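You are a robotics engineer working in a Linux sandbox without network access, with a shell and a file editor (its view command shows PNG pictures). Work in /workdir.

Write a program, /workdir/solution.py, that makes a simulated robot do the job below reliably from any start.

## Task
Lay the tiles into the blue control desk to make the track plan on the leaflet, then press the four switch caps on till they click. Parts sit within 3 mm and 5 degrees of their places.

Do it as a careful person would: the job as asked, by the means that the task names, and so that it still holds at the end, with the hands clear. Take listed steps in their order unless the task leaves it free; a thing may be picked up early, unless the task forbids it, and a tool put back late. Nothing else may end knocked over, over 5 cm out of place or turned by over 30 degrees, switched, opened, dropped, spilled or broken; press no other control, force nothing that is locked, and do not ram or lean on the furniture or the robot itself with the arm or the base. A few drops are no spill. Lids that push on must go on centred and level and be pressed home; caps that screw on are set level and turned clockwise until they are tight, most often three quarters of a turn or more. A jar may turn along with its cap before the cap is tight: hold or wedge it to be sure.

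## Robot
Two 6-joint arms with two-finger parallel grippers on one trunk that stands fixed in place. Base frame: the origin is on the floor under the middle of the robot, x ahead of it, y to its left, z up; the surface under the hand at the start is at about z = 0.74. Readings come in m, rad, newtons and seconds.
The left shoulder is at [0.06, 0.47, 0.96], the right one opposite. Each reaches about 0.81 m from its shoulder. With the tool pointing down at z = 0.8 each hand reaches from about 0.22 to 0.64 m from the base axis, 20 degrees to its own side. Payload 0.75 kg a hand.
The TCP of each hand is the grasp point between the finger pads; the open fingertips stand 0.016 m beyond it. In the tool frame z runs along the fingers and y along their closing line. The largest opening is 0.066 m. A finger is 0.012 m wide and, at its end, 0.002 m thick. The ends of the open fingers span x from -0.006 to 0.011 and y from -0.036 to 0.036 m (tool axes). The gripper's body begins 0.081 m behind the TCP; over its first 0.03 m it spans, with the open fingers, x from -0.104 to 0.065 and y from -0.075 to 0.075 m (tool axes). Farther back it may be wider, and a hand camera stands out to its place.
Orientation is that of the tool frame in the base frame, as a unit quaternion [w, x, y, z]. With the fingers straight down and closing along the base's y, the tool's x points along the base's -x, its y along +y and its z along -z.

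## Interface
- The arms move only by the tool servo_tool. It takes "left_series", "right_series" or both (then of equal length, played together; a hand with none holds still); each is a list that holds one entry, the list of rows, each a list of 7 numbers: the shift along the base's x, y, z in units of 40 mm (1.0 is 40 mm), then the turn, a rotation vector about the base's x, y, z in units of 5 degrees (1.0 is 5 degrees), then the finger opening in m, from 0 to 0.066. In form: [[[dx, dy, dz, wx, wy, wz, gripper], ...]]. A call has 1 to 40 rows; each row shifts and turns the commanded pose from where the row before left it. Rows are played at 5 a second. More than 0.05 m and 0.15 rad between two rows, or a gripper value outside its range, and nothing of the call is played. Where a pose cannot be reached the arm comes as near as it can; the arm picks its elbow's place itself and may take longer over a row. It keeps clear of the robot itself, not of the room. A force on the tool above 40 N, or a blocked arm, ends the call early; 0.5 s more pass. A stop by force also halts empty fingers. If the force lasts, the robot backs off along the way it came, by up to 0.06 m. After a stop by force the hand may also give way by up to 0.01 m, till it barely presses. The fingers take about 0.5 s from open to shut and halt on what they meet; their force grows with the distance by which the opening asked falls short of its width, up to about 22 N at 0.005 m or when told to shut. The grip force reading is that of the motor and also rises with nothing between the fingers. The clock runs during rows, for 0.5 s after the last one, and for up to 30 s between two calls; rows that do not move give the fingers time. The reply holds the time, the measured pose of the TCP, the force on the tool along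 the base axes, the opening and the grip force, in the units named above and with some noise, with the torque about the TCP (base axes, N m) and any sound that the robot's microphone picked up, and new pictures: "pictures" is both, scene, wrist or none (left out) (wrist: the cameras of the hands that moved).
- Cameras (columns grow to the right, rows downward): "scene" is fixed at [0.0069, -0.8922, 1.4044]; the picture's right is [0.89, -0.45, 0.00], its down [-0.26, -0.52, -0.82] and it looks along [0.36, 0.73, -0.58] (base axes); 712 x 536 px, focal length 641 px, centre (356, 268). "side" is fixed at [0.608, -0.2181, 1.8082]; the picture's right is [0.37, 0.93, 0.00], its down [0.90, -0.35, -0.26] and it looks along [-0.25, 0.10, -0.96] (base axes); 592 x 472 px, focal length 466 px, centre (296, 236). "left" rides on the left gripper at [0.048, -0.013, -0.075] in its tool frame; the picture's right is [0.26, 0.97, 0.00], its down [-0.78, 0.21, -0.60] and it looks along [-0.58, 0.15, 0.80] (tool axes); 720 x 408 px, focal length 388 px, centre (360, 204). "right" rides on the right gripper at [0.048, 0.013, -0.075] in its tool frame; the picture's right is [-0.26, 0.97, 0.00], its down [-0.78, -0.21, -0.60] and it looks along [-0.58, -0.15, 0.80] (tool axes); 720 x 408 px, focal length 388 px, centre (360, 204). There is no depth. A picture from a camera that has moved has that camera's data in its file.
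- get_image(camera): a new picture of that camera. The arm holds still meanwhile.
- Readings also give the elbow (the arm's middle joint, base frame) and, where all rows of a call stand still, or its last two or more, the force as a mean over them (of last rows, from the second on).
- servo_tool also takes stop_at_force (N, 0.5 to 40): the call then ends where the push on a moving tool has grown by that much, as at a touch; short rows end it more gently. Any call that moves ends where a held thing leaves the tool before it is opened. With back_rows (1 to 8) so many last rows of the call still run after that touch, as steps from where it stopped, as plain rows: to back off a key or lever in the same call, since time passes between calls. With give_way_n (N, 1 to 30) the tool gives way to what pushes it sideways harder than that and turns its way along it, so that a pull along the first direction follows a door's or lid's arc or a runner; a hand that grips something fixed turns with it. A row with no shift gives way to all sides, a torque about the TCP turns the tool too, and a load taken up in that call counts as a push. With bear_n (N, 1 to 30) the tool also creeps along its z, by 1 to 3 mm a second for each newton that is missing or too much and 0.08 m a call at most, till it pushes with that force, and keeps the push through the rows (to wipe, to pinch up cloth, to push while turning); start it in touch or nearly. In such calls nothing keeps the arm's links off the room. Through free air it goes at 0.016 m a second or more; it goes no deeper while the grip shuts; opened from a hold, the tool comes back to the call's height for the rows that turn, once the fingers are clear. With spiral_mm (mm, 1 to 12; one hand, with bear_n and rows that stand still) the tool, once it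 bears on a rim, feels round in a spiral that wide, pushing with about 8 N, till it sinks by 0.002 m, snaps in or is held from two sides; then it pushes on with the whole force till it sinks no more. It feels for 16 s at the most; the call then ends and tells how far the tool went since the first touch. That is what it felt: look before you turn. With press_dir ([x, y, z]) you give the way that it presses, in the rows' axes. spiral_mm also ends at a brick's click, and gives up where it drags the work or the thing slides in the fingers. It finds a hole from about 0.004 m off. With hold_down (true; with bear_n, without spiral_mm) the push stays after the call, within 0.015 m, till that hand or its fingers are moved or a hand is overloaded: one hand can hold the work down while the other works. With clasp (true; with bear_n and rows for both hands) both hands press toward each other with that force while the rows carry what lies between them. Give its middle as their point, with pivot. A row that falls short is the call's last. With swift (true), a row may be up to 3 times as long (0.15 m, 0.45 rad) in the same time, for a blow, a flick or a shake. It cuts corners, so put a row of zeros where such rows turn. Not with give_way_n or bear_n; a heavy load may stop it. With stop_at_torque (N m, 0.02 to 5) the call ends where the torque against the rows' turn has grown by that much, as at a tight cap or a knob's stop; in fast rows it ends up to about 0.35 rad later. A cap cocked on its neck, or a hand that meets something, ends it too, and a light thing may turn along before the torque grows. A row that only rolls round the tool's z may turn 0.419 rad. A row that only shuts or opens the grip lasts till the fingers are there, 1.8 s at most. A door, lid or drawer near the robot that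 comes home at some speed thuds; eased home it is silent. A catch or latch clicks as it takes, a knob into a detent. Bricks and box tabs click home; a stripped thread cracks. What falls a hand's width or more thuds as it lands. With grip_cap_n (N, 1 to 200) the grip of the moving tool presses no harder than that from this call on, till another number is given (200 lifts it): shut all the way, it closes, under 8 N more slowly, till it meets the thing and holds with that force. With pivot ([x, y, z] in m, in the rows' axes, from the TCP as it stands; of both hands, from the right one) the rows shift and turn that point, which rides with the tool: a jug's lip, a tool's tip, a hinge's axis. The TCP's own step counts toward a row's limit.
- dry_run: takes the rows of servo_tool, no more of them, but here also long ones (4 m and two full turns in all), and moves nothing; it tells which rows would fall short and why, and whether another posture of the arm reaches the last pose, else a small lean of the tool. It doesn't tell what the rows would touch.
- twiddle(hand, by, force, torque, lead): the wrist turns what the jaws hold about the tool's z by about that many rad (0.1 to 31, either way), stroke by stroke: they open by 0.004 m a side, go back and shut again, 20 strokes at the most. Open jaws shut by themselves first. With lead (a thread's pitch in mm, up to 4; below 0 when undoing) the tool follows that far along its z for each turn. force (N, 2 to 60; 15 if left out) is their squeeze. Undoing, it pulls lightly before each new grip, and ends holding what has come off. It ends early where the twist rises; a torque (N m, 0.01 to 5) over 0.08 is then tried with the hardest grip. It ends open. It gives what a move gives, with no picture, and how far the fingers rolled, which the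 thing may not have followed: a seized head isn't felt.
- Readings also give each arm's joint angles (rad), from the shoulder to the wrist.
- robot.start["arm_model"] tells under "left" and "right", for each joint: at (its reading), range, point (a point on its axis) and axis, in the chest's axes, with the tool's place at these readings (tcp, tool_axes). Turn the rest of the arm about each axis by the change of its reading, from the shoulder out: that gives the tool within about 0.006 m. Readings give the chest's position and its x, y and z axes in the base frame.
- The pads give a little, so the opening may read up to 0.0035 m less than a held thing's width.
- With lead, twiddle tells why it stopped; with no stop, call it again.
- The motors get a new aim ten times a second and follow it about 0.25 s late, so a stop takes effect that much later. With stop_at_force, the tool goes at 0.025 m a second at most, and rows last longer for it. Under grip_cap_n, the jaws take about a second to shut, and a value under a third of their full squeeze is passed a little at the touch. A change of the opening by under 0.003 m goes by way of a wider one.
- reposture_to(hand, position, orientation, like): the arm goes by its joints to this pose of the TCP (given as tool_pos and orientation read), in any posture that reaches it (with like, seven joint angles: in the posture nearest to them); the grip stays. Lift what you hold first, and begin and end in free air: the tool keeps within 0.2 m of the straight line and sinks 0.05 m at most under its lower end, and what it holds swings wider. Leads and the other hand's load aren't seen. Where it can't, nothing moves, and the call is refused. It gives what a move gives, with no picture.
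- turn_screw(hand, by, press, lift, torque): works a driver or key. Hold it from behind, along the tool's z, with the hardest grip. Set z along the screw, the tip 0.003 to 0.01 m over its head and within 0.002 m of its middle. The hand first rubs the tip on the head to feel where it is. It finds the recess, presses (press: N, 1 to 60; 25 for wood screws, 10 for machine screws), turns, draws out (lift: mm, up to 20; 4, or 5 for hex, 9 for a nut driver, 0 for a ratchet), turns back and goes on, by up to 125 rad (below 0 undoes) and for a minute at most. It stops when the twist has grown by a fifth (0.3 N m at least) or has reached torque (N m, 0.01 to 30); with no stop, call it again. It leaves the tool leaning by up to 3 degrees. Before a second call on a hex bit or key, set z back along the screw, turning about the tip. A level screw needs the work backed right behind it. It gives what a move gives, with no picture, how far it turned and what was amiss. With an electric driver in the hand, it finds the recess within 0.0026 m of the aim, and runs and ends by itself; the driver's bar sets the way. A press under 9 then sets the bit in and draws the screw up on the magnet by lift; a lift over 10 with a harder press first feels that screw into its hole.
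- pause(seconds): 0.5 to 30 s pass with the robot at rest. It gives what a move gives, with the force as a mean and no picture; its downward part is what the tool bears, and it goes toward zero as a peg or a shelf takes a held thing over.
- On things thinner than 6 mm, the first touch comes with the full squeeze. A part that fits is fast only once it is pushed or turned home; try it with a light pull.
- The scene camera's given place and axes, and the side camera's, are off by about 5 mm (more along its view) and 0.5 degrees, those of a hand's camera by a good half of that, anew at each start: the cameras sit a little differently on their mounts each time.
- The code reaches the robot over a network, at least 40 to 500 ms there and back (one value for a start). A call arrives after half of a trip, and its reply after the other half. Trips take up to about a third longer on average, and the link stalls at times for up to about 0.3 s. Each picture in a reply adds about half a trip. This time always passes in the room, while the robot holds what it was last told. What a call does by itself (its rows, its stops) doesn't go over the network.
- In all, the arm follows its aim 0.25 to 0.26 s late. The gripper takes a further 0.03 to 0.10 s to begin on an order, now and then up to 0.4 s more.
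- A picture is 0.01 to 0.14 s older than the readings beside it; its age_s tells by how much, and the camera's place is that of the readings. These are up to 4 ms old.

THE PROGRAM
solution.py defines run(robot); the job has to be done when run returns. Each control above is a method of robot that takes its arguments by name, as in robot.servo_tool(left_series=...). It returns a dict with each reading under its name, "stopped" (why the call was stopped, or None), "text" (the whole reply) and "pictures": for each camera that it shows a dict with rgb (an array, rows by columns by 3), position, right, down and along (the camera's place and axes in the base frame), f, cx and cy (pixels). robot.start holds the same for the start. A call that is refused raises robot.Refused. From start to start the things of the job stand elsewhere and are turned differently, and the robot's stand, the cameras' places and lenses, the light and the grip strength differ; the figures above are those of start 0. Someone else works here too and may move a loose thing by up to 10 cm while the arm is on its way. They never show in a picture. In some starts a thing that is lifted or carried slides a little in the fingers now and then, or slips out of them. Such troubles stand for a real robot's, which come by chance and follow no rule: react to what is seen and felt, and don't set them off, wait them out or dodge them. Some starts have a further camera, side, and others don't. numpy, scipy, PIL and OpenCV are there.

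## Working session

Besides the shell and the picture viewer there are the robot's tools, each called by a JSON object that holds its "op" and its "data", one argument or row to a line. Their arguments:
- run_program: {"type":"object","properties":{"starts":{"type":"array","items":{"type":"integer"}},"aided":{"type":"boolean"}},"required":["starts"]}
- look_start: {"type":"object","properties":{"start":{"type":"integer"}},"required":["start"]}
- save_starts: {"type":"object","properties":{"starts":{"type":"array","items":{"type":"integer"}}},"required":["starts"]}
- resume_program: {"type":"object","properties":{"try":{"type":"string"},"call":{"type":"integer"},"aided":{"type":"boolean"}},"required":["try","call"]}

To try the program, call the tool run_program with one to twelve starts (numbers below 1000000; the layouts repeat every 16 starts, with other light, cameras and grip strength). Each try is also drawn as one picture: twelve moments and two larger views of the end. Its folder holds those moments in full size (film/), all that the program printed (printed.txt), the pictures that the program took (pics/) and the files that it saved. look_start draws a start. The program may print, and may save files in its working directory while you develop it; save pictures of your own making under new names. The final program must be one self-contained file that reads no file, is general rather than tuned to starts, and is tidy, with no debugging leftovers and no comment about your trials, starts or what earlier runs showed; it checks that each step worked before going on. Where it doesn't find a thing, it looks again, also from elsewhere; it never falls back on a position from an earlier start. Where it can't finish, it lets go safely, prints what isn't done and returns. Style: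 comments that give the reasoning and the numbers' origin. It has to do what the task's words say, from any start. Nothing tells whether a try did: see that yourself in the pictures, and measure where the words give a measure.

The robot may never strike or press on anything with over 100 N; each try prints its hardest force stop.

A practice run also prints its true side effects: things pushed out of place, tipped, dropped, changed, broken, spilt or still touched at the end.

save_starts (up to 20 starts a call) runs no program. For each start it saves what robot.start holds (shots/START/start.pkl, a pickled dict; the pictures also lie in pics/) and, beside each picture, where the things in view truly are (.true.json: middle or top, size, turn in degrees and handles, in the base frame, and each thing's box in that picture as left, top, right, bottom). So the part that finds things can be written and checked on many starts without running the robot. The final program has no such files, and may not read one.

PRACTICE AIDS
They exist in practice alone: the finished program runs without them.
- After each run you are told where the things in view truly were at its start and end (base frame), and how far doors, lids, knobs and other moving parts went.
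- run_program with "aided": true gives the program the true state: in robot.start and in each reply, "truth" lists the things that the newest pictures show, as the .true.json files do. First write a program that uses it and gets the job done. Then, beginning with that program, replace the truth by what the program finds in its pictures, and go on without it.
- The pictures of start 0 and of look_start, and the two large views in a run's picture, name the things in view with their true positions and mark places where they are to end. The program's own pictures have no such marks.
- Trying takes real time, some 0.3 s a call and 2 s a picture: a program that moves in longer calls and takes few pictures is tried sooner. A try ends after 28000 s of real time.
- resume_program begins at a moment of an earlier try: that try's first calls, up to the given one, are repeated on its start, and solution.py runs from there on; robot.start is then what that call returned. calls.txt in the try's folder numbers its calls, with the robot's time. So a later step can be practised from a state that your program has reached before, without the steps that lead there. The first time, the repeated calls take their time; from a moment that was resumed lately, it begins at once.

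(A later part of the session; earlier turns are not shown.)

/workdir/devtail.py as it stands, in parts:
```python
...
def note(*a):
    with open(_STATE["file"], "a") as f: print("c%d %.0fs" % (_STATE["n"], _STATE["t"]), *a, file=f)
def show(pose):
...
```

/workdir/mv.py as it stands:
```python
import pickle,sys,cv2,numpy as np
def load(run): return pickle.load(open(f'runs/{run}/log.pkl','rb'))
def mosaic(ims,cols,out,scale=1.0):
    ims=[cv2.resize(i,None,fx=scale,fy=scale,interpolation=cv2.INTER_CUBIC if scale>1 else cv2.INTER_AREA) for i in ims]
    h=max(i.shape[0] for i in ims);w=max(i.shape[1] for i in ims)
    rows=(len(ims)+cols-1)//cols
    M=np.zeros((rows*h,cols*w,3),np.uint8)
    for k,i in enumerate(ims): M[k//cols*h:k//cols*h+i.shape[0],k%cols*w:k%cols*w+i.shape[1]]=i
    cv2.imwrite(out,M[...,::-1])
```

```bash
cd /workdir && grep -v nudge runs/008_start1/dbg.txt | cut -c1-230
```

```text
c2 4s fingers right 0.84
c4 9s fingers left 0.95
c6 13s discover 1.00 0.63 [ 0.4 -0.1  0.8  0.   0.  -1.5]
c6 13s travel right [ 375.   -96.  1036.2] room 20
c8 20s fingers right 0.97
c8 20s calib right 0.99 0.97 [0.5 0.4 0.8] [-0.4 -0.2  0. ]
c8 20s travel right [ 329.2 -197.2 1015.6] room 20
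c10 30s calib right 0.98 0.93 [0.7 0.8 3. ] [ 0.4 -0.1  0.1]
c10 30s travel right [ 283.3 -142.6 1015.6] room 20
c13 43s calib right 0.95 0.87 [-2.1 -0.8  1.3] [-0.   0.2 -0. ]
c13 43s travel right [ 415.8 -302.8  949.3] room 20
c15 48s calib right 0.97 0.91 [ 1.3 -2.1 -1.5] [-0.3  0.   0.1]
c15 48s travel right [235.9 -54.  908.6] room 20
c17 54s calib right 0.99 0.89 [-2.4 -0.6  0.3] [-0.1  0.3  0.1]
c17 54s values [    0.      0.      0.      0.      0.      0.      1.5    -1.8    -6.9     1.      2.4    -3.      1.6     0.8     6.9   -29.     32.1    23.2    -1.5    -1.4    -4.3    -0.1    11.1    -7.4   379.2  -108.6   766.
 -1576.1]
c17 54s travel right [ 472.4 -347.  1024.8] room 20
c19 59s travel right [ 311.1 -537.3 1010. ] room 20
c20 61s travel left [ 389.5  -50.2 1030.5] room 20
c22 67s fingers left 0.91
c22 67s calib left 0.96 0.97 [-10.5   9.1 -12.7] [1.3 3.2 2.5]
c22 67s travel left [ 299.3  -41.6 1016.2] room 20
c25 79s calib left 0.96 0.95 [-0.4 -0.8 -0. ] [-0.3  0.1  0. ]
c25 79s travel left [413.7  87.3 949.9] room 20
c27 86s calib left 0.98 0.88 [-2.1 -1.  -1.2] [ 0.2  0.1 -0. ]
c27 86s travel left [192.3 -40.6 949.9] room 20
c29 90s calib left 0.95 0.95 [ 1.6 -1.3 -0. ] [-0.3 -0.1 -0.1]
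c29 90s travel left [ 373.8 -104.1  916.7] room 20
c31 98s calib left 1.00 0.81 [ 0.6 -0.2  0.4] [-0.1 -0.1 -0.1]
c31 98s values [   24.3    -7.7     3.9   -80.     17.4    69.1     1.6    -1.5    -6.8     1.6     2.5    -3.9    -0.1    -0.2     7.1   -28.8    32.6    22.4    -1.5    -1.4    -4.4    -0.2    11.1    -7.6   379.6  -109.3   767.
 -1576.9]
c31 98s travel left [481.1 158.3 886.6] room 20
c33 106s leaflet [ 10.  144.4 -26. ] [ 0.   0.  -0.8]
c33 106s notice [('buffer stop', [250.0, -219.0]), ('signal', [242.0, -57.0]), ('mirrored points', [326.0, 62.0]), ('engine shed', [456.0, 150.0]), ('green cap', [415.0, 38.0]), ('black cap', [287.0, 130.0])] 6
c33 106s notice [('buffer stop', [249.0, -220.0]), ('mirrored points', [324.0, 61.0]), ('black cap', [284.0, -312.0])] 7
c33 106s notice [('curve', [416.0, -297.0]), ('buffer stop', [250.0, -218.0]), ('mirrored points', [326.0, 63.0]), ('curve', [368.0, 169.0]), ('green cap', [415.0, 38.0]), ('black cap', [287.0, 131.0])] 9
c33 106s notice [('buffer stop', [248.0, -220.0])] 9
c33 106s notice [('buffer stop', [250.0, -219.0]), ('black cap', [286.0, -313.0]), ('green cap', [417.0, 39.0])] 9
c33 106s notice [('black cap', [479.0, -291.0])] 10
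c33 106s notice [('buffer stop', [250.0, -219.0]), ('mirrored points', [326.0, 61.0]), ('green cap', [414.0, 37.0])] 10
c33 106s notice [('signal', [242.0, -57.0])] 10
c33 106s notice [] 10
c33 106s notice [('mirrored points', [325.0, 60.0]), ('engine shed', [454.0, 148.0]), ('curve', [367.0, 165.0]), ('black cap', [286.0, -316.0]), ('black cap', [288.0, 128.0])] 10
c33 106s notice [('signal', [242.0, -58.0]), ('black cap', [284.0, -314.0])] 10
c33 106s notice [] 10
c33 106s travel left [472.1 124.7 967.6] room 20
c35 120s notice [('mirrored points', [325.0, 62.0]), ('engine shed', [455.0, 150.0]), ('straight', [211.0, 168.0]), ('curve', [368.0, 167.0]), ('green cap', [414.0, 37.0]), ('black cap', [285.0, 129.0])] 11
c35 120s travel left [259.8  35.7 989.6] room 20
c37 126s notice [('buffer stop', [249.0, -220.0]), ('signal', [242.0, -58.0]), ('green cap', [415.0, 36.0])] 11
c37 126s travel left [ 311.1  537.3 1010. ] room 20
c38 130s travel right [ 447.5 -473.9  984.1] room 20
c40 136s notice [('blank', [599.0, -454.0]), ('curve', [415.0, -298.0]), ('black cap', [283.0, -312.0]), ('black cap', [479.0, -290.0])] 12
c40 136s travel right [ 221.4 -288.8  996.4] room 20
c42 144s notice [('points', [253.0, -440.0]), ('turntable', [335.0, -425.0]), ('black cap', [285.0, -312.0])] 14
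c42 144s travel right [ 498.5 -326.6 1026.3] room 20
c44 153s notice [('curve', [415.0, -298.0]), ('black cap', [479.0, -290.0])] 14
c44 153s travel right [280.4 -29.5 980.7] room 20
c46 163s notice [('buffer stop', [251.0, -220.0]), ('signal', [243.0, -57.0]), ('black cap', [286.0, -313.0])] 14
c46 163s travel right [ 311.1 -537.3 1010. ] room 20
c47 168s travel left [ 512.1  231.4 1029.2] room 20
c49 176s notice [('mirrored points', [325.0, 63.0]), ('engine shed', [454.0, 151.0]), ('curve', [367.0, 168.0]), ('points', [587.0, 177.0]), ('platform', [428.0, 241.0]), ('black cap', [285.0, 129.0])] 16
c49 176s == step buffer stop
c49 176s plan buffer stop right turn 0 0 tilt 0 total 0.19 direct 0.19
c49 176s travel left [ 311.1  537.3 1010. ] room 20
c50 183s travel right [ 254.1 -221.2  816.6] room 20
c52 187s   measure buffer stop 0.99 1.00 buffer stop [-2.3  0.1  0.7] [0.3 0.3 0. ]
c57 194s   width 44.2 [ 0.4  0.8 -0.2] [-0.2 -0.2  0.3]
c58 195s   measure buffer stop 0.85 0.87 None [ 0.2 -0.2  0.3] [0.4 0.5 0.3]
c59 197s == step buffer stop
c59 197s plan buffer stop right turn 0 0 tilt 0 total 0.09 direct 0.09
c59 197s travel right [ 254.1 -221.2  816.6] room 20
c61 199s   measure buffer stop 0.99 1.00 buffer stop [-2.  1.  1.] [0.4 0.3 0. ]
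c66 207s   width 44.2 [-0.1  1.1  0.4] [0.3 0.  0.4]
c67 208s   measure buffer stop 0.93 0.87 None [-0.5 -0.2  0.6] [0.4 0.  0.4]
c68 209s == step buffer stop
c68 209s plan buffer stop right turn 0 0 tilt 0 total 0.09 direct 0.09
c68 209s travel right [ 254.1 -221.2  816.6] room 20
c70 212s   measure buffer stop 1.00 0.98 buffer stop [-2.   1.7  1. ] [ 0.5  0.3 -0.1]
c74 218s   width 44.2 [ 0.2 -0.1  0.9] [ 0.2 -0.1  0.7]
c75 219s   measure buffer stop 0.90 0.87 None [ 0.1 -0.1  0.8] [0.1 0.2 0.6]
c76 221s == step buffer stop
c76 221s plan buffer stop right turn 0 0 tilt 0 total 0.09 direct 0.09
c76 221s travel right [ 254.1 -221.2  816.6] room 20
c78 224s   measure buffer stop 0.99 1.00 buffer stop [-1.8  1.5  1.2] [ 0.4  0.3 -0.1]
c82 230s   width 44.2 [-1.1 -1.9 -0.1] [ 0.2 -0.   0.3]
c83 231s   measure buffer stop 0.90 0.87 None [-1.1 -0.2 -0.4] [-0.   0.2  0.1]
c84 232s == step buffer stop
c84 232s plan buffer stop right turn 0 0 tilt 0 total 0.09 direct 0.09
c84 232s travel right [ 254.1 -221.2  816.6] room 20
c86 235s   measure buffer stop 1.00 1.00 buffer stop [-1.7 -0.4  1. ] [ 0.5  0.4 -0.3]
c90 241s   width 44.2 [0.5 3.1 0.3] [0.6 0.  0.5]
c91 242s   measure buffer stop 0.93 0.87 None [-0.3 -0.2  0. ] [0.8 0.1 0.5]
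c92 244s == step curve
c92 244s plan curve right turn 0 0 tilt 5 total 0.01 direct 0.01
c92 244s plan curve left turn 0 0 tilt 5 total 4.28 direct inf
c92 244s travel right [ 418.9 -305.9  816.4] room 20
c94 248s   measure curve 0.95 0.95 curve [-0.8 -0.1  0. ] [0.6 0.6 0.3]
c98 254s   width 44.2 [ 0.3  3.1 -0.2] [ 0.2 -0.1  0.2]
c99 255s   measure curve 0.88 0.84 None [-0.5 -0.4  0.3] [ 1.7 -0.2  0.4]
c100 256s == step curve
c100 256s plan curve left turn 0 0 tilt 5 total 4.28 direct inf
c100 256s plan curve right turn 0 0 tilt 5 total 0.01 direct 0.01
c100 256s travel right [ 418.9 -305.9  816.4] room 20
c102 259s   measure curve 0.94 0.96 curve [-1.5  3.   0.4] [0.5 0.6 0.3]
c107 266s   width 44.3 [ 0.1  0.9 -0. ] [-0.1 -0.2 -0. ]
c108 267s   measure curve 0.89 0.84 None [ 0.5 -0.3  0.3] [ 1.1 -0.2  0. ]
c109 269s == step curve
c109 269s plan curve left turn 0 0 tilt 5 total 4.28 direct inf
c109 269s plan curve right turn 0 0 tilt 5 total 0.01 direct 0.01
c109 269s travel right [ 418.9 -305.9  816.4] room 20
c111 272s   measure curve 0.95 1.00 curve [-0.9  3.7  0.2] [0.5 0.5 0.2]
c116 279s   width 44.2 [-0.4  2.  -0.7] [ 0.6 -0.1 -0.1]
c117 280s   measure curve 0.90 0.84 None [-0.1 -0.3 -0.4] [1.7 0.  0.3]
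c118 282s == step curve
c118 282s plan curve left turn 0 0 tilt 5 total 4.28 direct inf
c118 282s plan curve right turn 0 0 tilt 5 total 0.01 direct 0.01
c118 282s travel right [ 418.9 -305.9  816.4] room 20
c120 284s   measure curve 0.95 1.00 curve [-0.7  5.5 -0.1] [0.9 0.4 0.4]
c124 291s   width 44.3 [-0.2 -0.8  0.5] [ 0.2  0.1 -0. ]
c125 292s   measure curve 0.90 0.83 None [-0.3 -0.3  0.9] [ 0.3 -0.3  0. ]
c126 294s == step curve
c126 294s plan curve left turn 0 0 tilt 5 total 4.28 direct inf
c126 294s plan curve right turn 0 0 tilt 5 total 0.01 direct 0.01
c126 294s travel right [ 418.9 -305.9  816.4] room 20
c128 296s   measure curve 0.93 0.92 curve [-0.7  4.3  0. ] [0.4 0.7 0.3]
c132 302s   width 44.2 [ 0.8  2.4 -0.4] [ 0.4 -0.2  0.1]
c133 303s   measure curve 0.92 0.84 None [ 0.7 -0.3 -0.3] [ 1.6 -0.1  0.1]
c134 305s == step signal
c134 305s plan signal right turn 0 0 tilt 10 total 0.11 direct 0.11
c134 305s travel right [255.7 -62.1 817.1] room 20
c136 309s   measure signal 0.97 1.00 signal [-1.3  0.1  1. ] [0.4 0.5 0.1]
c140 315s   width 44.2 [-0.1 -0.2  1.1] [-0.1 -0.   0.6]
c141 316s   measure signal 0.90 0.89 None [-0.  -0.2  1. ] [ 0.1 -0.1  0.4]
c142 317s == step signal
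c142 317s plan signal right turn 0 0 tilt 10 total 0.11 direct 0.11
c142 317s travel right [255.7 -62.1 817.1] room 20
c144 320s   measure signal 0.98 0.95 signal [-1.4 -0.5  1.2] [ 0.6  0.3 -0.2]
c148 326s   width 44.2 [0.4 0.3 1.1] [ 0.6 -0.2 -0.1]
c149 327s   measure signal 0.91 0.89 None [ 0.8 -0.2  1. ] [0.7 0.4 0. ]
c150 328s == step signal
c150 328s plan signal right turn 0 0 tilt 10 total 0.11 direct 0.11
c150 328s travel right [255.7 -62.1 817.1] room 20
c152 331s   measure signal 0.98 0.98 signal [-1.1 -0.7  1. ] [0.5 0.3 0.1]
c158 340s   width 44.2 [-0.3 -0.4  0.7] [0.2 0.1 0.1]
c159 341s   measure signal 0.92 0.89 None [ 0.1 -0.2  0.8] [ 0.2 -0.  -0.5]
c160 342s == step signal
c160 342s plan signal right turn 0 0 tilt 10 total 0.11 direct 0.11
c160 342s travel right [255.7 -62.1 817.1] room 20
c162 345s   measure signal 0.98 1.00 signal [-1.  -1.   1.2] [ 0.5  0.4 -0.4]
c166 351s   width 44.2 [-0.5  1.8 -0.2] [ 0.5 -0.2  0.3]
c167 352s   measure signal 0.93 0.89 None [-0.4 -0.2 -0.1] [0.5 0.1 0.3]
c168 354s == step signal
c168 354s plan signal right turn 0 0 tilt 10 total 0.11 direct 0.11
c168 354s travel right [255.7 -62.1 817.1] room 20
c170 357s   measure signal 0.96 1.00 signal [-1.   0.8  1.1] [ 0.6  0.4 -0.4]
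c174 363s   width 44.2 [ 0.6 -0.6  0.9] [ 0.   0.1 -0. ]
c175 364s   measure signal 0.93 0.89 None [ 0.6 -0.2  0.6] [-0.  -0.1 -0.2]
c176 366s == step points
c176 366s plan points right turn 0 1 tilt 10 total 0.11 direct 0.11
c176 366s plan points left turn 0 3 tilt 20 total 4.93 direct inf
c176 366s travel right [ 263.9 -448.4  816.8] room 20
c178 371s   measure points 0.86 0.98 points [ 0.4 -0.7 -0.1] [-0.5  0.2  0.2]
c182 377s   width 44.4 [ 0.1 -0.1  0.2] [-0.  -0.1 -0.2]
c183 378s   measure points 0.88 0.88 None [ 0.2 -0.2 -0.1] [-0.4  0.2 -0.2]
c184 380s == step points
c184 380s plan points left turn 0 3 tilt 20 total 4.93 direct inf
c184 380s plan points right turn 0 1 tilt 10 total 0.11 direct 0.11
c184 380s travel right [ 263.9 -448.4  816.8] room 20
c186 383s   measure points 0.86 0.98 points [ 1.2 -1.   0.1] [-0.6  0.2  0.2]
c191 390s   width 44.4 [-1.1  0.3  0.1] [ 0.   0.4 -0.1]
c192 392s   measure points 0.86 0.88 None [ 0.2 -0.9 -0.1] [0.1 0.2 0.2]
c193 393s == step points
c193 393s plan points left turn 0 3 tilt 20 total 4.93 direct inf
c193 393s plan points right turn 0 1 tilt 10 total 0.11 direct 0.11
c193 393s travel right [ 263.9 -448.4  816.8] room 20
c195 396s   measure points 0.86 1.00 points [ 1.4 -0.7 -0. ] [-0.6  0.4  0.4]
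c199 403s   width 44.4 [ 0.2 -0.6 -0. ] [ 0.3 -0.1 -0.6]
c200 404s   measure points 0.85 0.88 None [ 0.2  0.4 -0.3] [-0.3  0.1  0.1]
c201 405s == step points
c201 405s plan points left turn 0 3 tilt 20 total 4.93 direct inf
c201 405s plan points right turn 0 1 tilt 10 total 0.11 direct 0.11
c201 405s travel right [ 263.9 -448.4  816.8] room 20
c203 408s   measure points 0.86 0.97 points [ 2.6 -0.4 -0.2] [-0.6  0.2  1.1]
c207 414s   width 44.4 [-0.4 -1.3 -0.3] [-0.3 -0.2 -0.3]
c208 415s   measure points 0.86 0.88 None [ 0.2 -0.5 -0.4] [-0.3 -0.5 -0. ]
c209 418s == step points
c209 418s plan points left turn 0 3 tilt 20 total 4.93 direct inf
c209 418s plan points right turn 0 1 tilt 10 total 0.11 direct 0.11
c209 418s travel right [ 263.9 -448.4  816.8] room 20
c211 421s   measure points 0.86 0.99 points [ 4.3 -0.5  0. ] [-0.6  0.1  1.3]
c215 427s   width 44.4 [ 0.1 -0.7  0.2] [-0.3  0.  -0.3]
c216 428s   measure points 0.86 0.88 None [ 0.2 -0.4 -0. ] [-0.   0.1 -0.5]
c217 430s == step black cap
c217 430s plan black cap right turn 10 0 tilt 5 total 0.01 direct 0.01
c217 430s plan black cap right turn 0 0 tilt 5 total 0.01 direct 0.01
c217 430s plan black cap left turn 0 0 tilt 20 total 0.74 direct 0.74
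c217 430s travel right [ 471.8 -285.9  806.1] room 20
c219 438s   measure black cap 0.11 1.00 None [0.5 3.8 1.9] [-0.4 -0.3  0. ]
c219 438s notice [] 15
c219 438s == step black cap
c219 438s plan black cap right turn 0 0 tilt 5 total 0.01 direct 0.01
c219 438s plan black cap left turn 0 0 tilt 20 total 0.74 direct 0.74
c219 438s travel right [ 294.9 -313.   805.8] room 20
c221 446s   measure black cap 0.14 1.00 None [-5.2 -1.2  0.1] [ 0.6 -0.7  0.2]
c221 446s notice [('curve', [421.0, -294.0]), ('black cap', [480.0, -288.0])] 15
c221 446s == step black cap
c221 446s plan black cap left turn 0 0 tilt 20 total 0.74 direct 0.74
c221 446s plan black cap right turn 11 0 tilt 5 total 0.01 direct 0.01
c221 446s travel right [ 471.8 -285.9  805.7] room 20
c223 454s   measure black cap 0.11 1.00 None [ 4.4 -1.4 -0.3] [-0.3 -0.3  0. ]
c223 454s notice [] 14
c223 454s == step black cap
c223 454s plan black cap left turn 0 0 tilt 20 total 0.74 direct 0.74
c223 454s travel right [ 311.1 -537.3 1010. ] room 20
c224 461s travel left [309.  129.2 805.3] room 20
c226 466s   measure black cap 0.90 1.00 black cap [ 1.1 -1.3 -0.1] [-0.4 -0.  -0. ]
c231 473s   width 18.9 [ 0.1 -1.1 -0.2] [ 0.3 -0.1 -0.2]
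c232 474s   measure black cap 0.90 0.70 black cap [-0.1  0.5 -0.6] [ 3.5 -0.8 -0.2]
c232 474s carry black cap choice 12 24 0.00
c232 474s travel left [380.  -78.6 848. ] room 20
c235 481s   measure black cap 0.95 0.72 black cap [ 0.1 -0.  -0.3] [ 1.2 -0.7 -0.1]
c235 481s   desk 1.00 373 [ 0.3 -0.7  0. ] [-0.2 -0.1 -0.1]
c241 488s   sunk: rise 0.0 left 9.0 [-1.9 -0.5  8.9] [-1.3  1.8  0.1]
c242 491s time_s: 491.3
left_tool_pos: [0.3788, -0.0869, 0.803]
left_orientation: [-0.086, -0.686, 0.695, -0.198]
left_wrist_force: [-2.7, 4.5, 13.3]
left_mean force: [0.13, -0.84, 12.21]
left_wrist_torque: [0.26, 0.2, -0.01]
left_gripper_width: 0.0189
left_grip_force: 23.5
left_joint angles: [1.028, 0.941, 0.0, 0.986, 0.103, 0.789, 2.527]
left_elbow: [0.203, 0.2319, 1.089]
right_tool_pos: [0.3222, -0.5361, 1.0166]
right_orientation: [0.046, 0.122, 0.991, 0.019]
right_wrist_force: [2.6, -0.8, -0.8]
right_mean force: [2.48, -0.81, -0.53]
right_wrist_torque: [-0.01, -0.04, 0.01]
right_gripper_width: 0.0444
right_grip_force: 23.9
right_joint angles: [-0.284, -0.337, 0.0, 2.066, 0.054, 1.328, -0.052]
right_elbow: [0.0191, -0.4581, 1.263]
left joints allow a turn about the tool's z of: [5.585, -0.524]
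chest position: [-0.0002, -0.0002, 0.96]
chest axes: [[1.0, 0.0, 0.0002], [0.0, 1.0, -0.0001], [-0.0002, 0.0001, 1.0]] [-4.4 -1.9  8.8] [-2.   2.8  0.4]
c246 497s   desk 0.98 520 [ 0.1 -0.5  0.1] [-0.1 -0.1 -0. ]
c246 497s   measure black cap 0.28 1.00 None [-5.  -1.4 -9.1] [-3.  -2.8 -0.6]
c246 497s == step black cap
c246 497s travel left [ 344.4   73.1 1017.8] room 20
c248 507s notice [('signal', [242.0, -57.0]), ('mirrored points', [325.0, 61.0]), ('curve', [368.0, 167.0]), ('green cap', [414.0, 36.0])] 13
c248 507s travel left [ 311.1  537.3 1010. ] room 20
c249 514s travel right [ 527.6 -114.1 1006.2] room 20
c250 518s   !! None ['heard: thud']
c251 519s notice [('curve', [422.0, -296.0]), ('buffer stop', [250.0, -218.0]), ('mirrored points', [325.0, 60.0]), ('black cap', [480.0, -291.0]), ('green cap', [413.0, 36.0])] 14
c251 519s plan black cap right turn 10 0 tilt 5 total 0.01 direct 0.01
c251 519s travel right [ 472.  -287.1  805.7] room 20
c254 531s   measure black cap 0.87 1.00 black cap [-0.6  2.7 -1.1] [-0.4  0.   0. ]
c260 539s   width 18.9 [0.2 0.3 1.1] [-0.  -0.2 -0.4]
c261 540s   measure black cap 0.87 0.60 black cap [0.2 0.4 1. ] [-0.5 -0.8  0. ]
c261 540s carry black cap choice 0 24 0.00
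c261 540s travel right [381.7 -82.  848. ] room 20
c264 547s   measure black cap 0.76 0.61 black cap [-0.1  0.2 -0.4] [ 0.9 -0.2  0.4]
c264 547s   desk 0.97 383 [-0.6 -0.1 -0.1] [-0.2  0.   0.1]
c271 556s   sunk: rise 0.0 left 5.0 [-1.2  0.6  5. ] [1.1 1.4 0.2]
c272 559s time_s: 558.6
left_tool_pos: [0.3117, 0.5473, 1.0114]
left_orientation: [0.027, -0.138, 0.989, 0.042]
left_wrist_force: [1.6, 0.3, 0.7]
left_mean force: [1.64, 0.25, -0.03]
left_wrist_torque: [0.01, -0.01, -0.03]
left_gripper_width: 0.0659
left_grip_force: 0.1
left_joint angles: [-0.237, -0.346, 0.0, 2.091, -0.082, 1.333, 0.056]
left_elbow: [0.0158, 0.4589, 1.262]
right_tool_pos: [0.3843, -0.0694, 0.8022]
right_orientation: [-0.005, -0.503, 0.864, 0.017]
right_wrist_force: [-2.5, -2.1, 13.4]
right_mean force: [0.29, 1.09, 12.45]
right_wrist_torque: [-0.32, 0.01, 0.03]
right_gripper_width: 0.019
right_grip_force: 24.2
right_joint angles: [0.878, 0.75, 0.0, 1.295, 0.038, 1.096, -0.195]
right_elbow: [0.2189, -0.2789, 1.1391]
right joints allow a turn about the tool's z of: [3.142, -2.793]
chest position: [-0.0001, -0.0001, 0.96]
chest axes: [[1.0, 0.0, 0.0002], [0.0, 1.0, -0.0001], [-0.0002, 0.0001, 1.0]] [-2.2  1.1  2.7] [1.2 2.  0.5]
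c276 565s   desk 0.98 480 [-0.1 -0.2 -0.2] [-0.1  0.1  0.1]
c276 565s   measure black cap 0.74 1.00 black cap [-3.5  0.4  4.3] [  2.3 -10.5  -1. ]
c276 565s real 574 s, cpu 19 s
```

View /workdir/runs/008_start1/film.png

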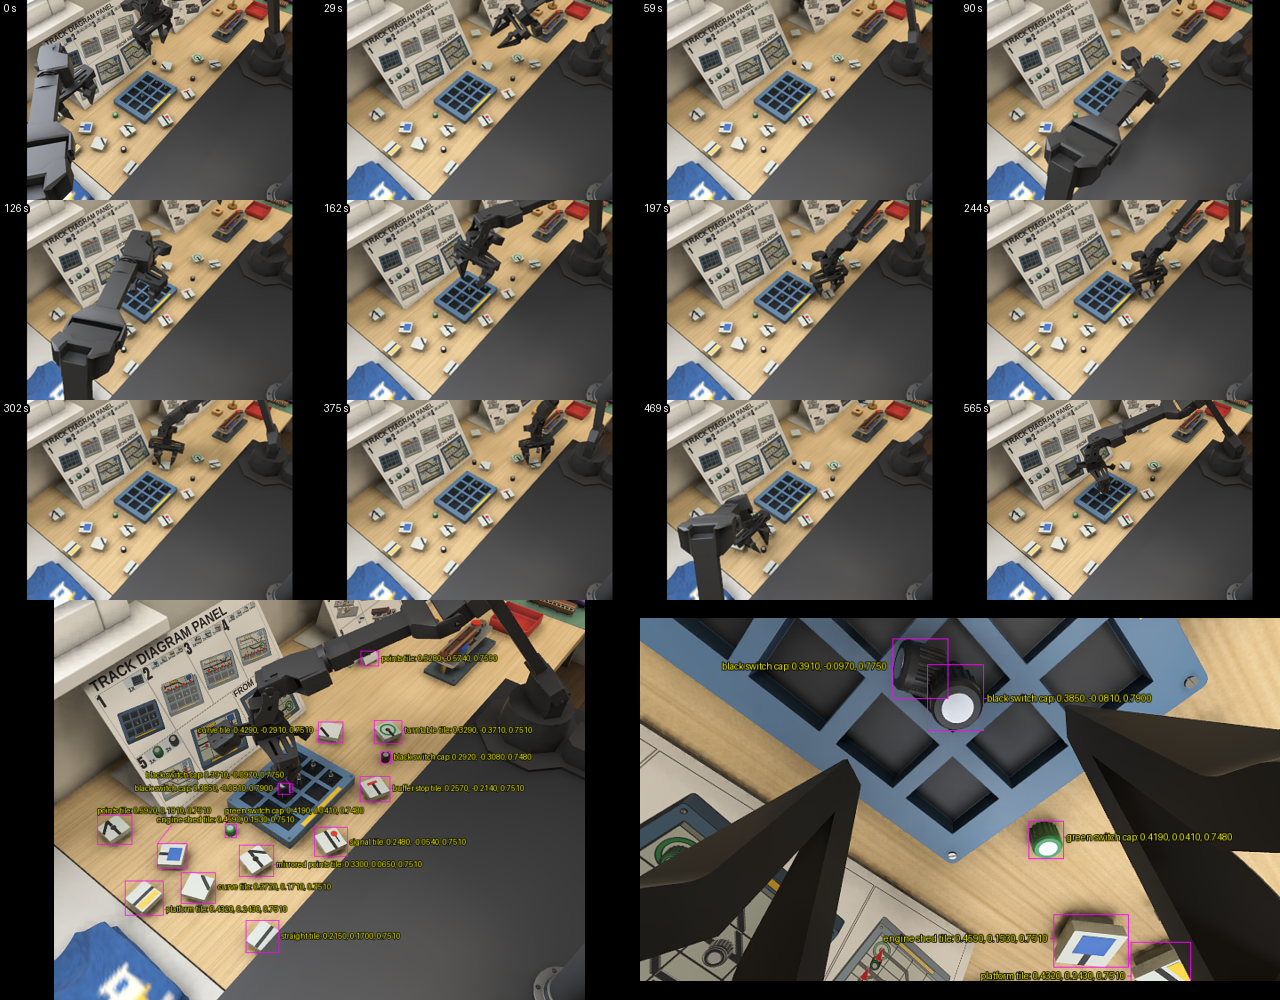

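```bash
cd /workdir && cat > pm.py <<'E'
import sys,glob,cv2
from mv import mosaic
def pic(run,n):
    f=[f for f in glob.glob(f'runs/{run}*/pics/{int(n):03d}_*.png')][0]
    im=cv2.imread(f)[...,::-1].copy(); cv2.putText(im,str(n),(5,20),0,0.7,(255,0,255),2); return im
if __name__=='__main__':
    run=sys.argv[1]; ns=sys.argv[2:]
    mosaic([pic(run,n) for n in ns],2 if len(ns)<=6 else 3,'v/m.png',1.0 if len(ns)<=6 else 0.66)
E
python3 pm.py 008 52 58 99 183 232 235; grep nudge runs/008_start1/dbg.txt | sed -n '1,24p;90,130p'
```

```text
c54 190s   nudge [-1.  -0.6 -6.2] shift [-5.5 -4.7 -8.2] left [-0.6 -0.7 -0.3] slack [ 1.9 13.   7.   2.  -2.5 -0.9]
c55 191s   nudge [-0.6 -0.7 -6.5] shift [ 1.  -1.3 -6. ] left [ 0.2 -0.1 -1.3] slack [-2.5 13.   7.   2.  -2.5 -2. ]
c56 193s   nudge [ 0.2 -0.1 -1.3] shift [3.5 4.3 1.2] left [-0.  -0.7 -0.2] slack [-2.5 13.  -7.   0.6  2.5 -0.9]
c63 203s   nudge [-0.7  2.2 -6.2] shift [ 1.8  7.8 -3.7] left [-0.7 -0.5  0.3] slack [ 2.5 13.  -7.   1.3 -1.7  2. ]
c64 204s   nudge [-0.7 -0.5 -5.9] shift [-3.2 -5.8 -7.8] left [-0.4  0.  -0.9] slack [-0.7 13.   7.   2.  -2.5 -2. ]
c65 205s   nudge [-0.4  0.  -0.9] shift [2.2 4.8 1.6] left [-0.3 -0.   0.6] slack [ 2.5 13.  -7.   0.2  2.5  2. ]
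c72 215s   nudge [ 0.6  0.3 -5.9] shift [ 5.5  4.1 -3.5] left [-0.5 -0.9 -0.7] slack [-2.5 13.  -7.   2.  -1.1 -2. ]
c73 217s   nudge [-0.5 -0.9 -6.7] shift [-3.8 -5.6 -8.6] left [ 0.4 -0.2 -0. ] slack [-2.5 13.   7.   2.  -2.5 -2. ]
c80 227s   nudge [ 0.8  0.  -7. ] shift [ 6.   3.9 -4.5] left [-0.5 -1.2  0.7] slack [-2.5 13.  -7.   2.  -2.5 -2. ]
c81 228s   nudge [-0.5 -1.2 -6.3] shift [-3.9 -6.1 -8.2] left [-0.5  1.4 -0.4] slack [-2.5 13.   7.   2.  -2.5 -2. ]
c88 238s   nudge [-0.2  0.1 -7. ] shift [ 0.7 -0.2 -6.5] left [0.1 0.5 0.8] slack [ 0.3 13.   7.   2.  -2.5 -2. ]
c89 239s   nudge [ 0.1  0.5 -6.2] shift [ 3.5  5.7 -3.8] left [-0.6 -1.1 -0. ] slack [ 2.5 13.  -7.   1.8 -2.2  0.8]
c96 251s   nudge [ 1.6 -1.  -6.8] shift [ 7.  -0.8 -3.7] left [0.9 0.8 1. ] slack [-2.5 13.  -7.   1.6  2.  -2. ]
c97 252s   nudge [ 0.9  0.8 -5.8] shift [ 0.9  2.7 -5.6] left [-0.6 -0.1 -0.2] slack [ 2.5 13.  -7.   2.  -2.5  0.4]
c104 262s   nudge [-1.   1.1 -6.1] shift [-5.9 -1.4 -8.5] left [-1.2 -0.5 -0.5] slack [ 2.5 13.   7.   2.  -2.5 -2. ]
c105 264s   nudge [-1.2 -0.5 -6.6] shift [ 0.2 -2.3 -6. ] left [ 0.2 -0.5 -1.5] slack [-2.5 13.   7.   2.  -2.5 -2. ]
c106 265s   nudge [ 0.2 -0.5 -1.5] shift [4.9 1.3 1.6] left [-0.1 -0.5  0.2] slack [-2.5 13.  -7.  -1.6  2.5  1.2]
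c113 275s   nudge [ 0.4  1.8 -5.9] shift [ 4.9  3.5 -2.7] left [-0.6 -0.1  0.4] slack [ 2.5 13.  -7.   0.7  2.5  2. ]
c114 276s   nudge [-0.6 -0.1 -5.5] shift [-3.7 -3.8 -7.8] left [ 0.2 -0.1 -1.4] slack [-2.5 13.   7.   2.  -2.5 -2. ]
c115 278s   nudge [ 0.2 -0.1 -1.4] shift [4.8 1.7 1.7] left [-1.  -0.7 -0.5] slack [-2.5 13.  -7.  -1.6  2.5  2. ]
c122 288s   nudge [ 2.   1.2 -6.2] shift [ 6.6  2.8 -3.1] left [-0.8  0.2  0. ] slack [ 2.5 13.  -7.   0.4  2.5  0.5]
c123 289s   nudge [-0.8  0.2 -6.2] shift [-4.8 -1.8 -8.6] left [0.7 0.1 0.1] slack [ 2.5 13.   7.   2.  -2.5 -2. ]
c130 299s   nudge [ 0.3  0.8 -5.8] shift [ 4.9  2.6 -2.7] left [ 1.  -0.2 -0.8] slack [ 2.5 13.  -7.   0.9  2.2  0.8]
c131 301s   nudge [ 1.  -0.2 -6.6] shift [ 2.7 -1.7 -6.4] left [-1.1 -1.4 -0.8] slack [-2.5 13.  -7.   2.  -2.5 -2. ]Traceback (most recent call last):
  File "/workdir/pm.py", line 8, in <module>
    mosaic([pic(run,n) for n in ns],2 if len(ns)<=6 else 3,'v/m.png',1.0 if len(ns)<=6 else 0.66)
            ~~~^^^^^^^
  File "/workdir/pm.py", line 4, in pic
    f=[f for f in glob.glob(f'runs/{run}*/pics/{int(n):03d}_*.png')][0]
      ~~~~~~~~~~~~~~~~~~~~~~~~~~~~~~~~~~~~~~~~~~~~~~~~~~~~~~~~~~~~~~^^^
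IndexError: list index out of range
```

View /workdir/v/m.png

```text
The path /workdir/v/m.png does not exist. Please provide a valid path.
```

```bash
cd /workdir && ls runs/008_start1/pics/*.png | xargs -n1 basename | tr '\n' ' '; python3 -c "
import pickle
f=open('runs/008_start1/calls.pkl','rb');i=0;o=[]
while True:
    try: n,kw,r,p=pickle.load(f)
    except EOFError: break
    if r['pictures']: o.append((i,p))
    i+=1
print(o)"
```

```text
000_left.png 000_right.png 000_scene.png 000_side.png 002_right.png 005_left.png 007_right.png 011_right.png 014_right.png 018_right.png 021_right.png 024_right.png 026_right.png 031_left.png 035_left.png 038_left.png 040_left.png 044_left.png 047_left.png 050_left.png 052_left.png 057_right.png 060_right.png 063_right.png 066_right.png 070_left.png 074_right.png 080_right.png 084_right.png 090_right.png 094_right.png 099_right.png 103_right.png 108_right.png 112_right.png 117_right.png 121_right.png 126_right.png 130_right.png 136_right.png 139_right.png 146_right.png 149_right.png 155_right.png 158_right.png 164_right.png 167_right.png 172_right.png 176_right.png 181_right.png 184_right.png 192_right.png 195_right.png 200_right.png 204_right.png 209_right.png 212_right.png 218_right.png 221_right.png 227_right.png 230_right.png 236_right.png 239_right.png 244_right.png 248_right.png 253_right.png 256_right.png 259_right.png 261_right.png 264_left.png 271_left.png 274_left.png 286_left.png 288_left.png 291_right.png 295_right.png 302_right.png 305_right.png 318_right.png Traceback (most recent call last):
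  File "<string>", line 3, in <module>
    f=open('runs/008_start1/calls.pkl','rb');i=0;o=[]
FileNotFoundError: [Errno 2] No such file or directory: 'runs/008_start1/calls.pkl'
```

```bash
cd /workdir && ls -la runs/008_start1/ && sed -i 's/calls.pkl/log.pkl/; s/print("c%d %.0fs" % (_STATE\["n"\], _STATE\["t"\])/print("c%d p%d %.0fs" % (_STATE["n"], _STATE["pic"], _STATE["t"])/' devtail.py && cat > pm.py <<'E'
import sys,glob,cv2
from mv import mosaic
def picfiles(run):
    fs=[f for f in glob.glob(f'runs/{run}*/pics/*.png') if int(f.split('/')[-1].split('_')[0])>0]
    return sorted(fs,key=lambda f:int(f.split('/')[-1].split('_')[0]))
def pic(run,n):
    im=cv2.imread(picfiles(run)[int(n)-1])[...,::-1].copy(); cv2.putText(im,str(n),(5,20),0,0.7,(255,0,255),2); return im
if __name__=='__main__':
    run=sys.argv[1]; ns=sys.argv[2:]
    mosaic([pic(run,n) for n in ns],min(len(ns),2) if len(ns)<=6 else 3,'v/m.png',1.0 if len(ns)<=6 else 0.66)
E
python3 pm.py 008 23 24 34 54 67 68
```

```text
total 1636
drwxr-xr-x  4 agent agent    4096 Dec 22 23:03 .
drwxr-xr-x 15 agent agent    4096 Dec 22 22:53 ..
-rw-r--r--  1 agent agent    6205 Jan  1  1970 calls.txt
-rw-r--r--  1 agent agent   25363 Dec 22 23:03 dbg.txt
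drwxr-xr-x  2 agent agent    4096 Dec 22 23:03 film
-rw-r--r--  1 agent agent 1545597 Jan  1  1970 film.png
drwxr-xr-x  2 agent agent    4096 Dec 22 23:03 pics
-rw-r--r--  1 agent agent       0 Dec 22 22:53 printed.txt
-rw-r--r--  1 agent agent   69301 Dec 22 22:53 solution.py
```

View /workdir/v/m.png

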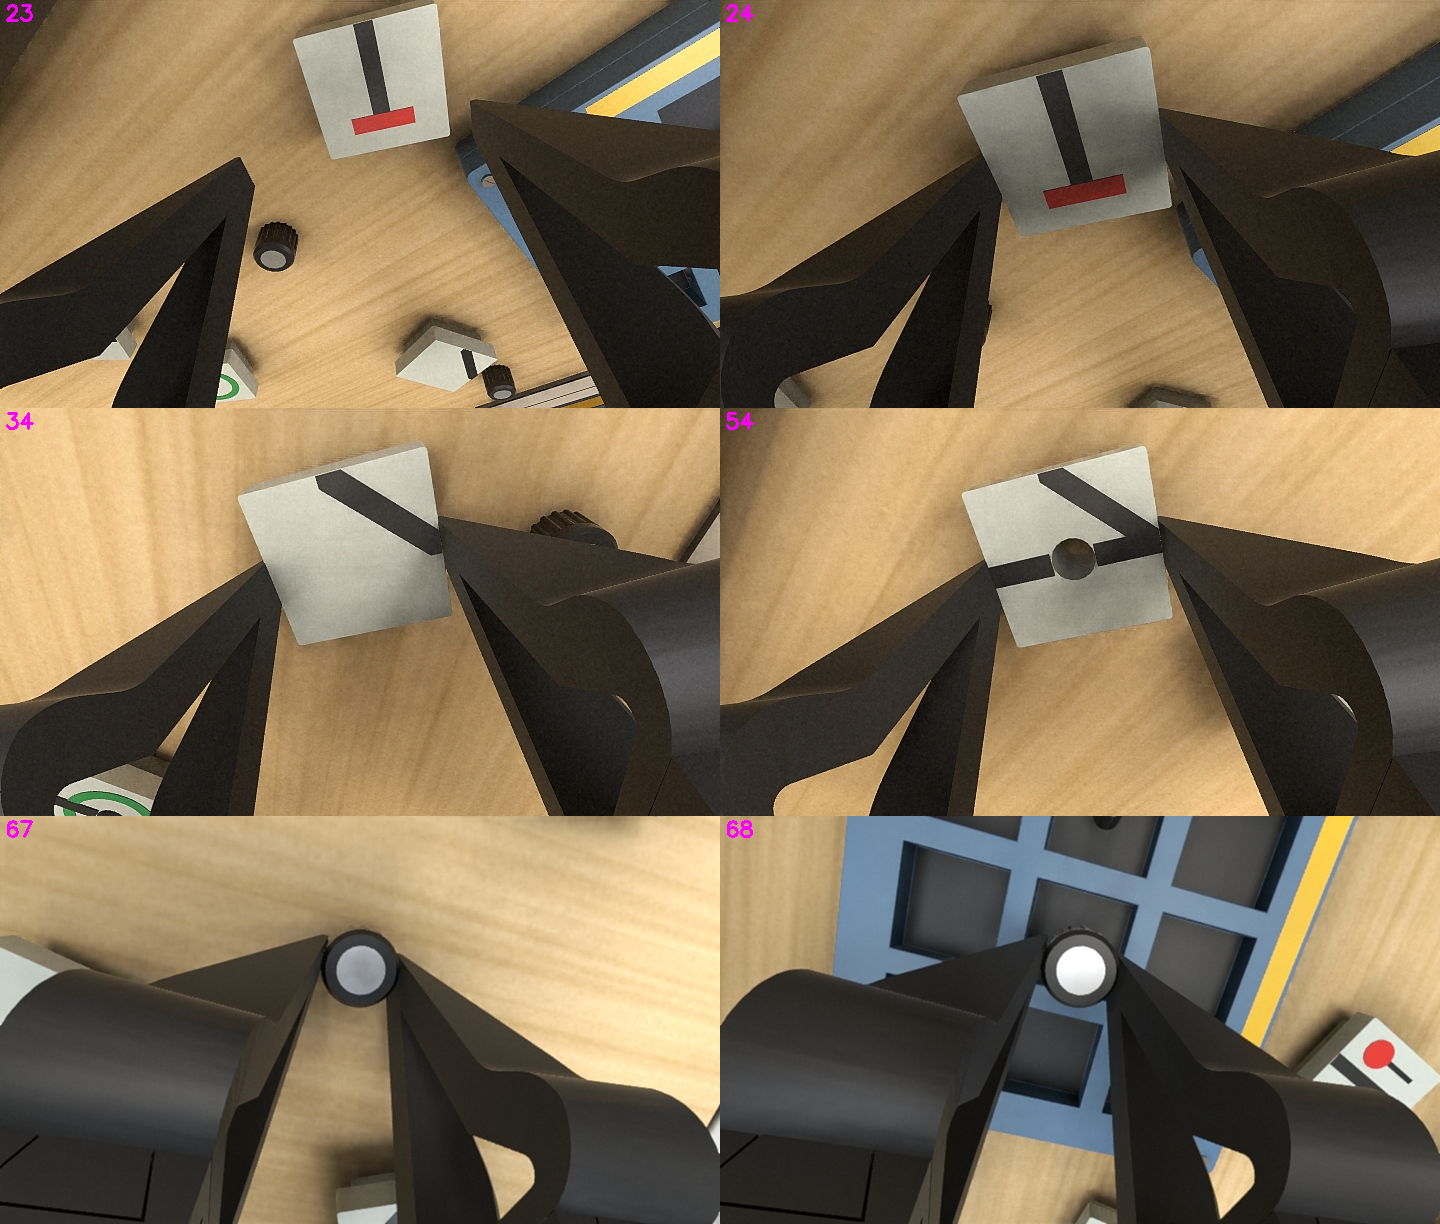

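```bash
cd /workdir && grep nudge runs/008_start1/dbg.txt | tail -22; python3 pm.py 008 66 69 72 73 74 75
```

```text
c205 411s   nudge [ 1.  -0.9 -6.4] shift [ 7.6 -1.9 -5.3] left [-0.  -0.5 -0.3] slack [-2.5 13.  -7.   2.  -2.5 -2. ]
c206 413s   nudge [-0.  -0.5 -6.7] shift [-6.5 -1.  -7.7] left [ 0.3  1.1 -0.3] slack [-2.5 13.   7.   2.  -2.5 -2. ]
c213 424s   nudge [ 1.6 -1.1 -6.5] shift [ 8.1 -2.1 -5.5] left [-0.5  0.1  0.4] slack [-2.5 13.  -7.   2.  -2.5 -2. ]
c214 425s   nudge [-0.5  0.1 -6.1] shift [-6.9 -0.3 -7.1] left [-0.2  0.3 -0.1] slack [-2.5 13.   7.   2.  -2.5 -2. ]
c228 468s   nudge [-0.6 -0.6 -6.1] shift [ 2.4 -4.1 -3.1] left [ 0.2 -1.  -0.1] slack [-2.5 13.  -7.  -1.9  2.1 -0.7]
c229 470s   nudge [ 0.2 -1.  -6.2] shift [ 0.9 -1.5 -6.1] left [-0.2  0.3  0.3] slack [-2.5 13.  -7.  -2.  -2.5  0.9]
c230 471s   nudge [-0.2  0.3 -5.9] shift [-3.6  4.2 -7.6] left [-0.8  0.8 -0.6] slack [-2.5 13.   7.  -2.  -2.5  2. ]
c237 483s   nudge [-2.   1.  -4.8] shift [-2.1  1.  -5.3] left [0.2 0.2 1.1] slack [ -2.5 -13.    7.    1.3  -2.5   2. ]
c238 485s   nudge [ 0.2  0.2 -4.4] shift [-0.7  0.9 -9.4] left [-0.4  0.8 -1.6] slack [-2.5 -5.2  7.  -1.2 -2.5  2. ]
c239 486s   nudge [-0.4  0.8 -3.5] shift [ 2.   2.5 -4.9] left [-0.8  1.  -2.2] slack [ 2.5 -3.   7.  -2.  -2.5  2. ]
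c240 487s   nudge [-0.8  1.  -4.5] shift [-3.4 -0.3 -5.2] left [-0.8  1.8 -4.4] slack [-2.5 -1.6  7.  -1.  -2.5 -2. ]
c241 488s   nudge [-0.8  1.8 -4.5] shift [ 1.9  3.  -3.6] left [-0.9  2.4 -4.5] slack [ 2.5 -2.9  7.  -2.  -2.5  2. ]
c256 534s   nudge [-0.9  1.6 -6. ] shift [-5.7 -0.9 -8.5] left [ 0.3 -0.6  0.2] slack [ 2.5 13.   7.  -2.  -2.5  2. ]
c257 535s   nudge [ 0.3 -0.6 -5.9] shift [ 5.4 -0.4 -2.3] left [ 1.6  0.1 -0.4] slack [-2.5 13.  -7.  -0.2  2.5 -2. ]
c258 536s   nudge [ 1.6  0.1 -6.3] shift [ 2.4  0.6 -5.8] left [-0.6 -1.  -1.1] slack [-2.5 13.  -7.  -0.7 -2.5 -2. ]
c259 538s   nudge [-0.6 -1.  -1.1] shift [-3.1 -2.1  2.1] left [ 0.1 -0.1  0.2] slack [-2.5 -0.6  7.  -0.9 -2.5 -2. ]
c266 550s   nudge [-0.5 -1.7 -4.3] shift [-2.1 -3.7 -1.5] left [0.4 0.7 0.7] slack [-2.5  0.9  7.   2.  -2.5 -2. ]
c267 551s   nudge [ 0.4  0.7 -4.1] shift [-2.   0.6 -9.3] left [ 0.5  0.7 -0.8] slack [ 1.2 12.9  7.   2.  -2.5  1.2]
c268 552s   nudge [ 0.5  0.7 -4.4] shift [ 3.   3.6 -0.4] left [-0.8 -0.4 -2.5] slack [ 1.  13.  -7.   1.9  2.5  1.3]
c269 553s   nudge [-0.8 -0.4 -3.5] shift [-2.9 -2.  -4.2] left [-1.4 -1.6 -2.1] slack [ 2.5  8.4  7.   2.  -2.5  2. ]
c270 555s   nudge [-1.4 -1.6 -2.8] shift [ 0.1 -1.7 -1. ] left [-1.  -1.7 -2.4] slack [ 0.3  5.7  7.   2.  -2.5 -0.3]
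c271 556s   nudge [-1.  -1.7 -2.6] shift [ 0.5 -2.  -1.1] left [-0.9 -1.6 -2.5] slack [-2.5  3.5  7.   2.  -2.5 -2. ]
```

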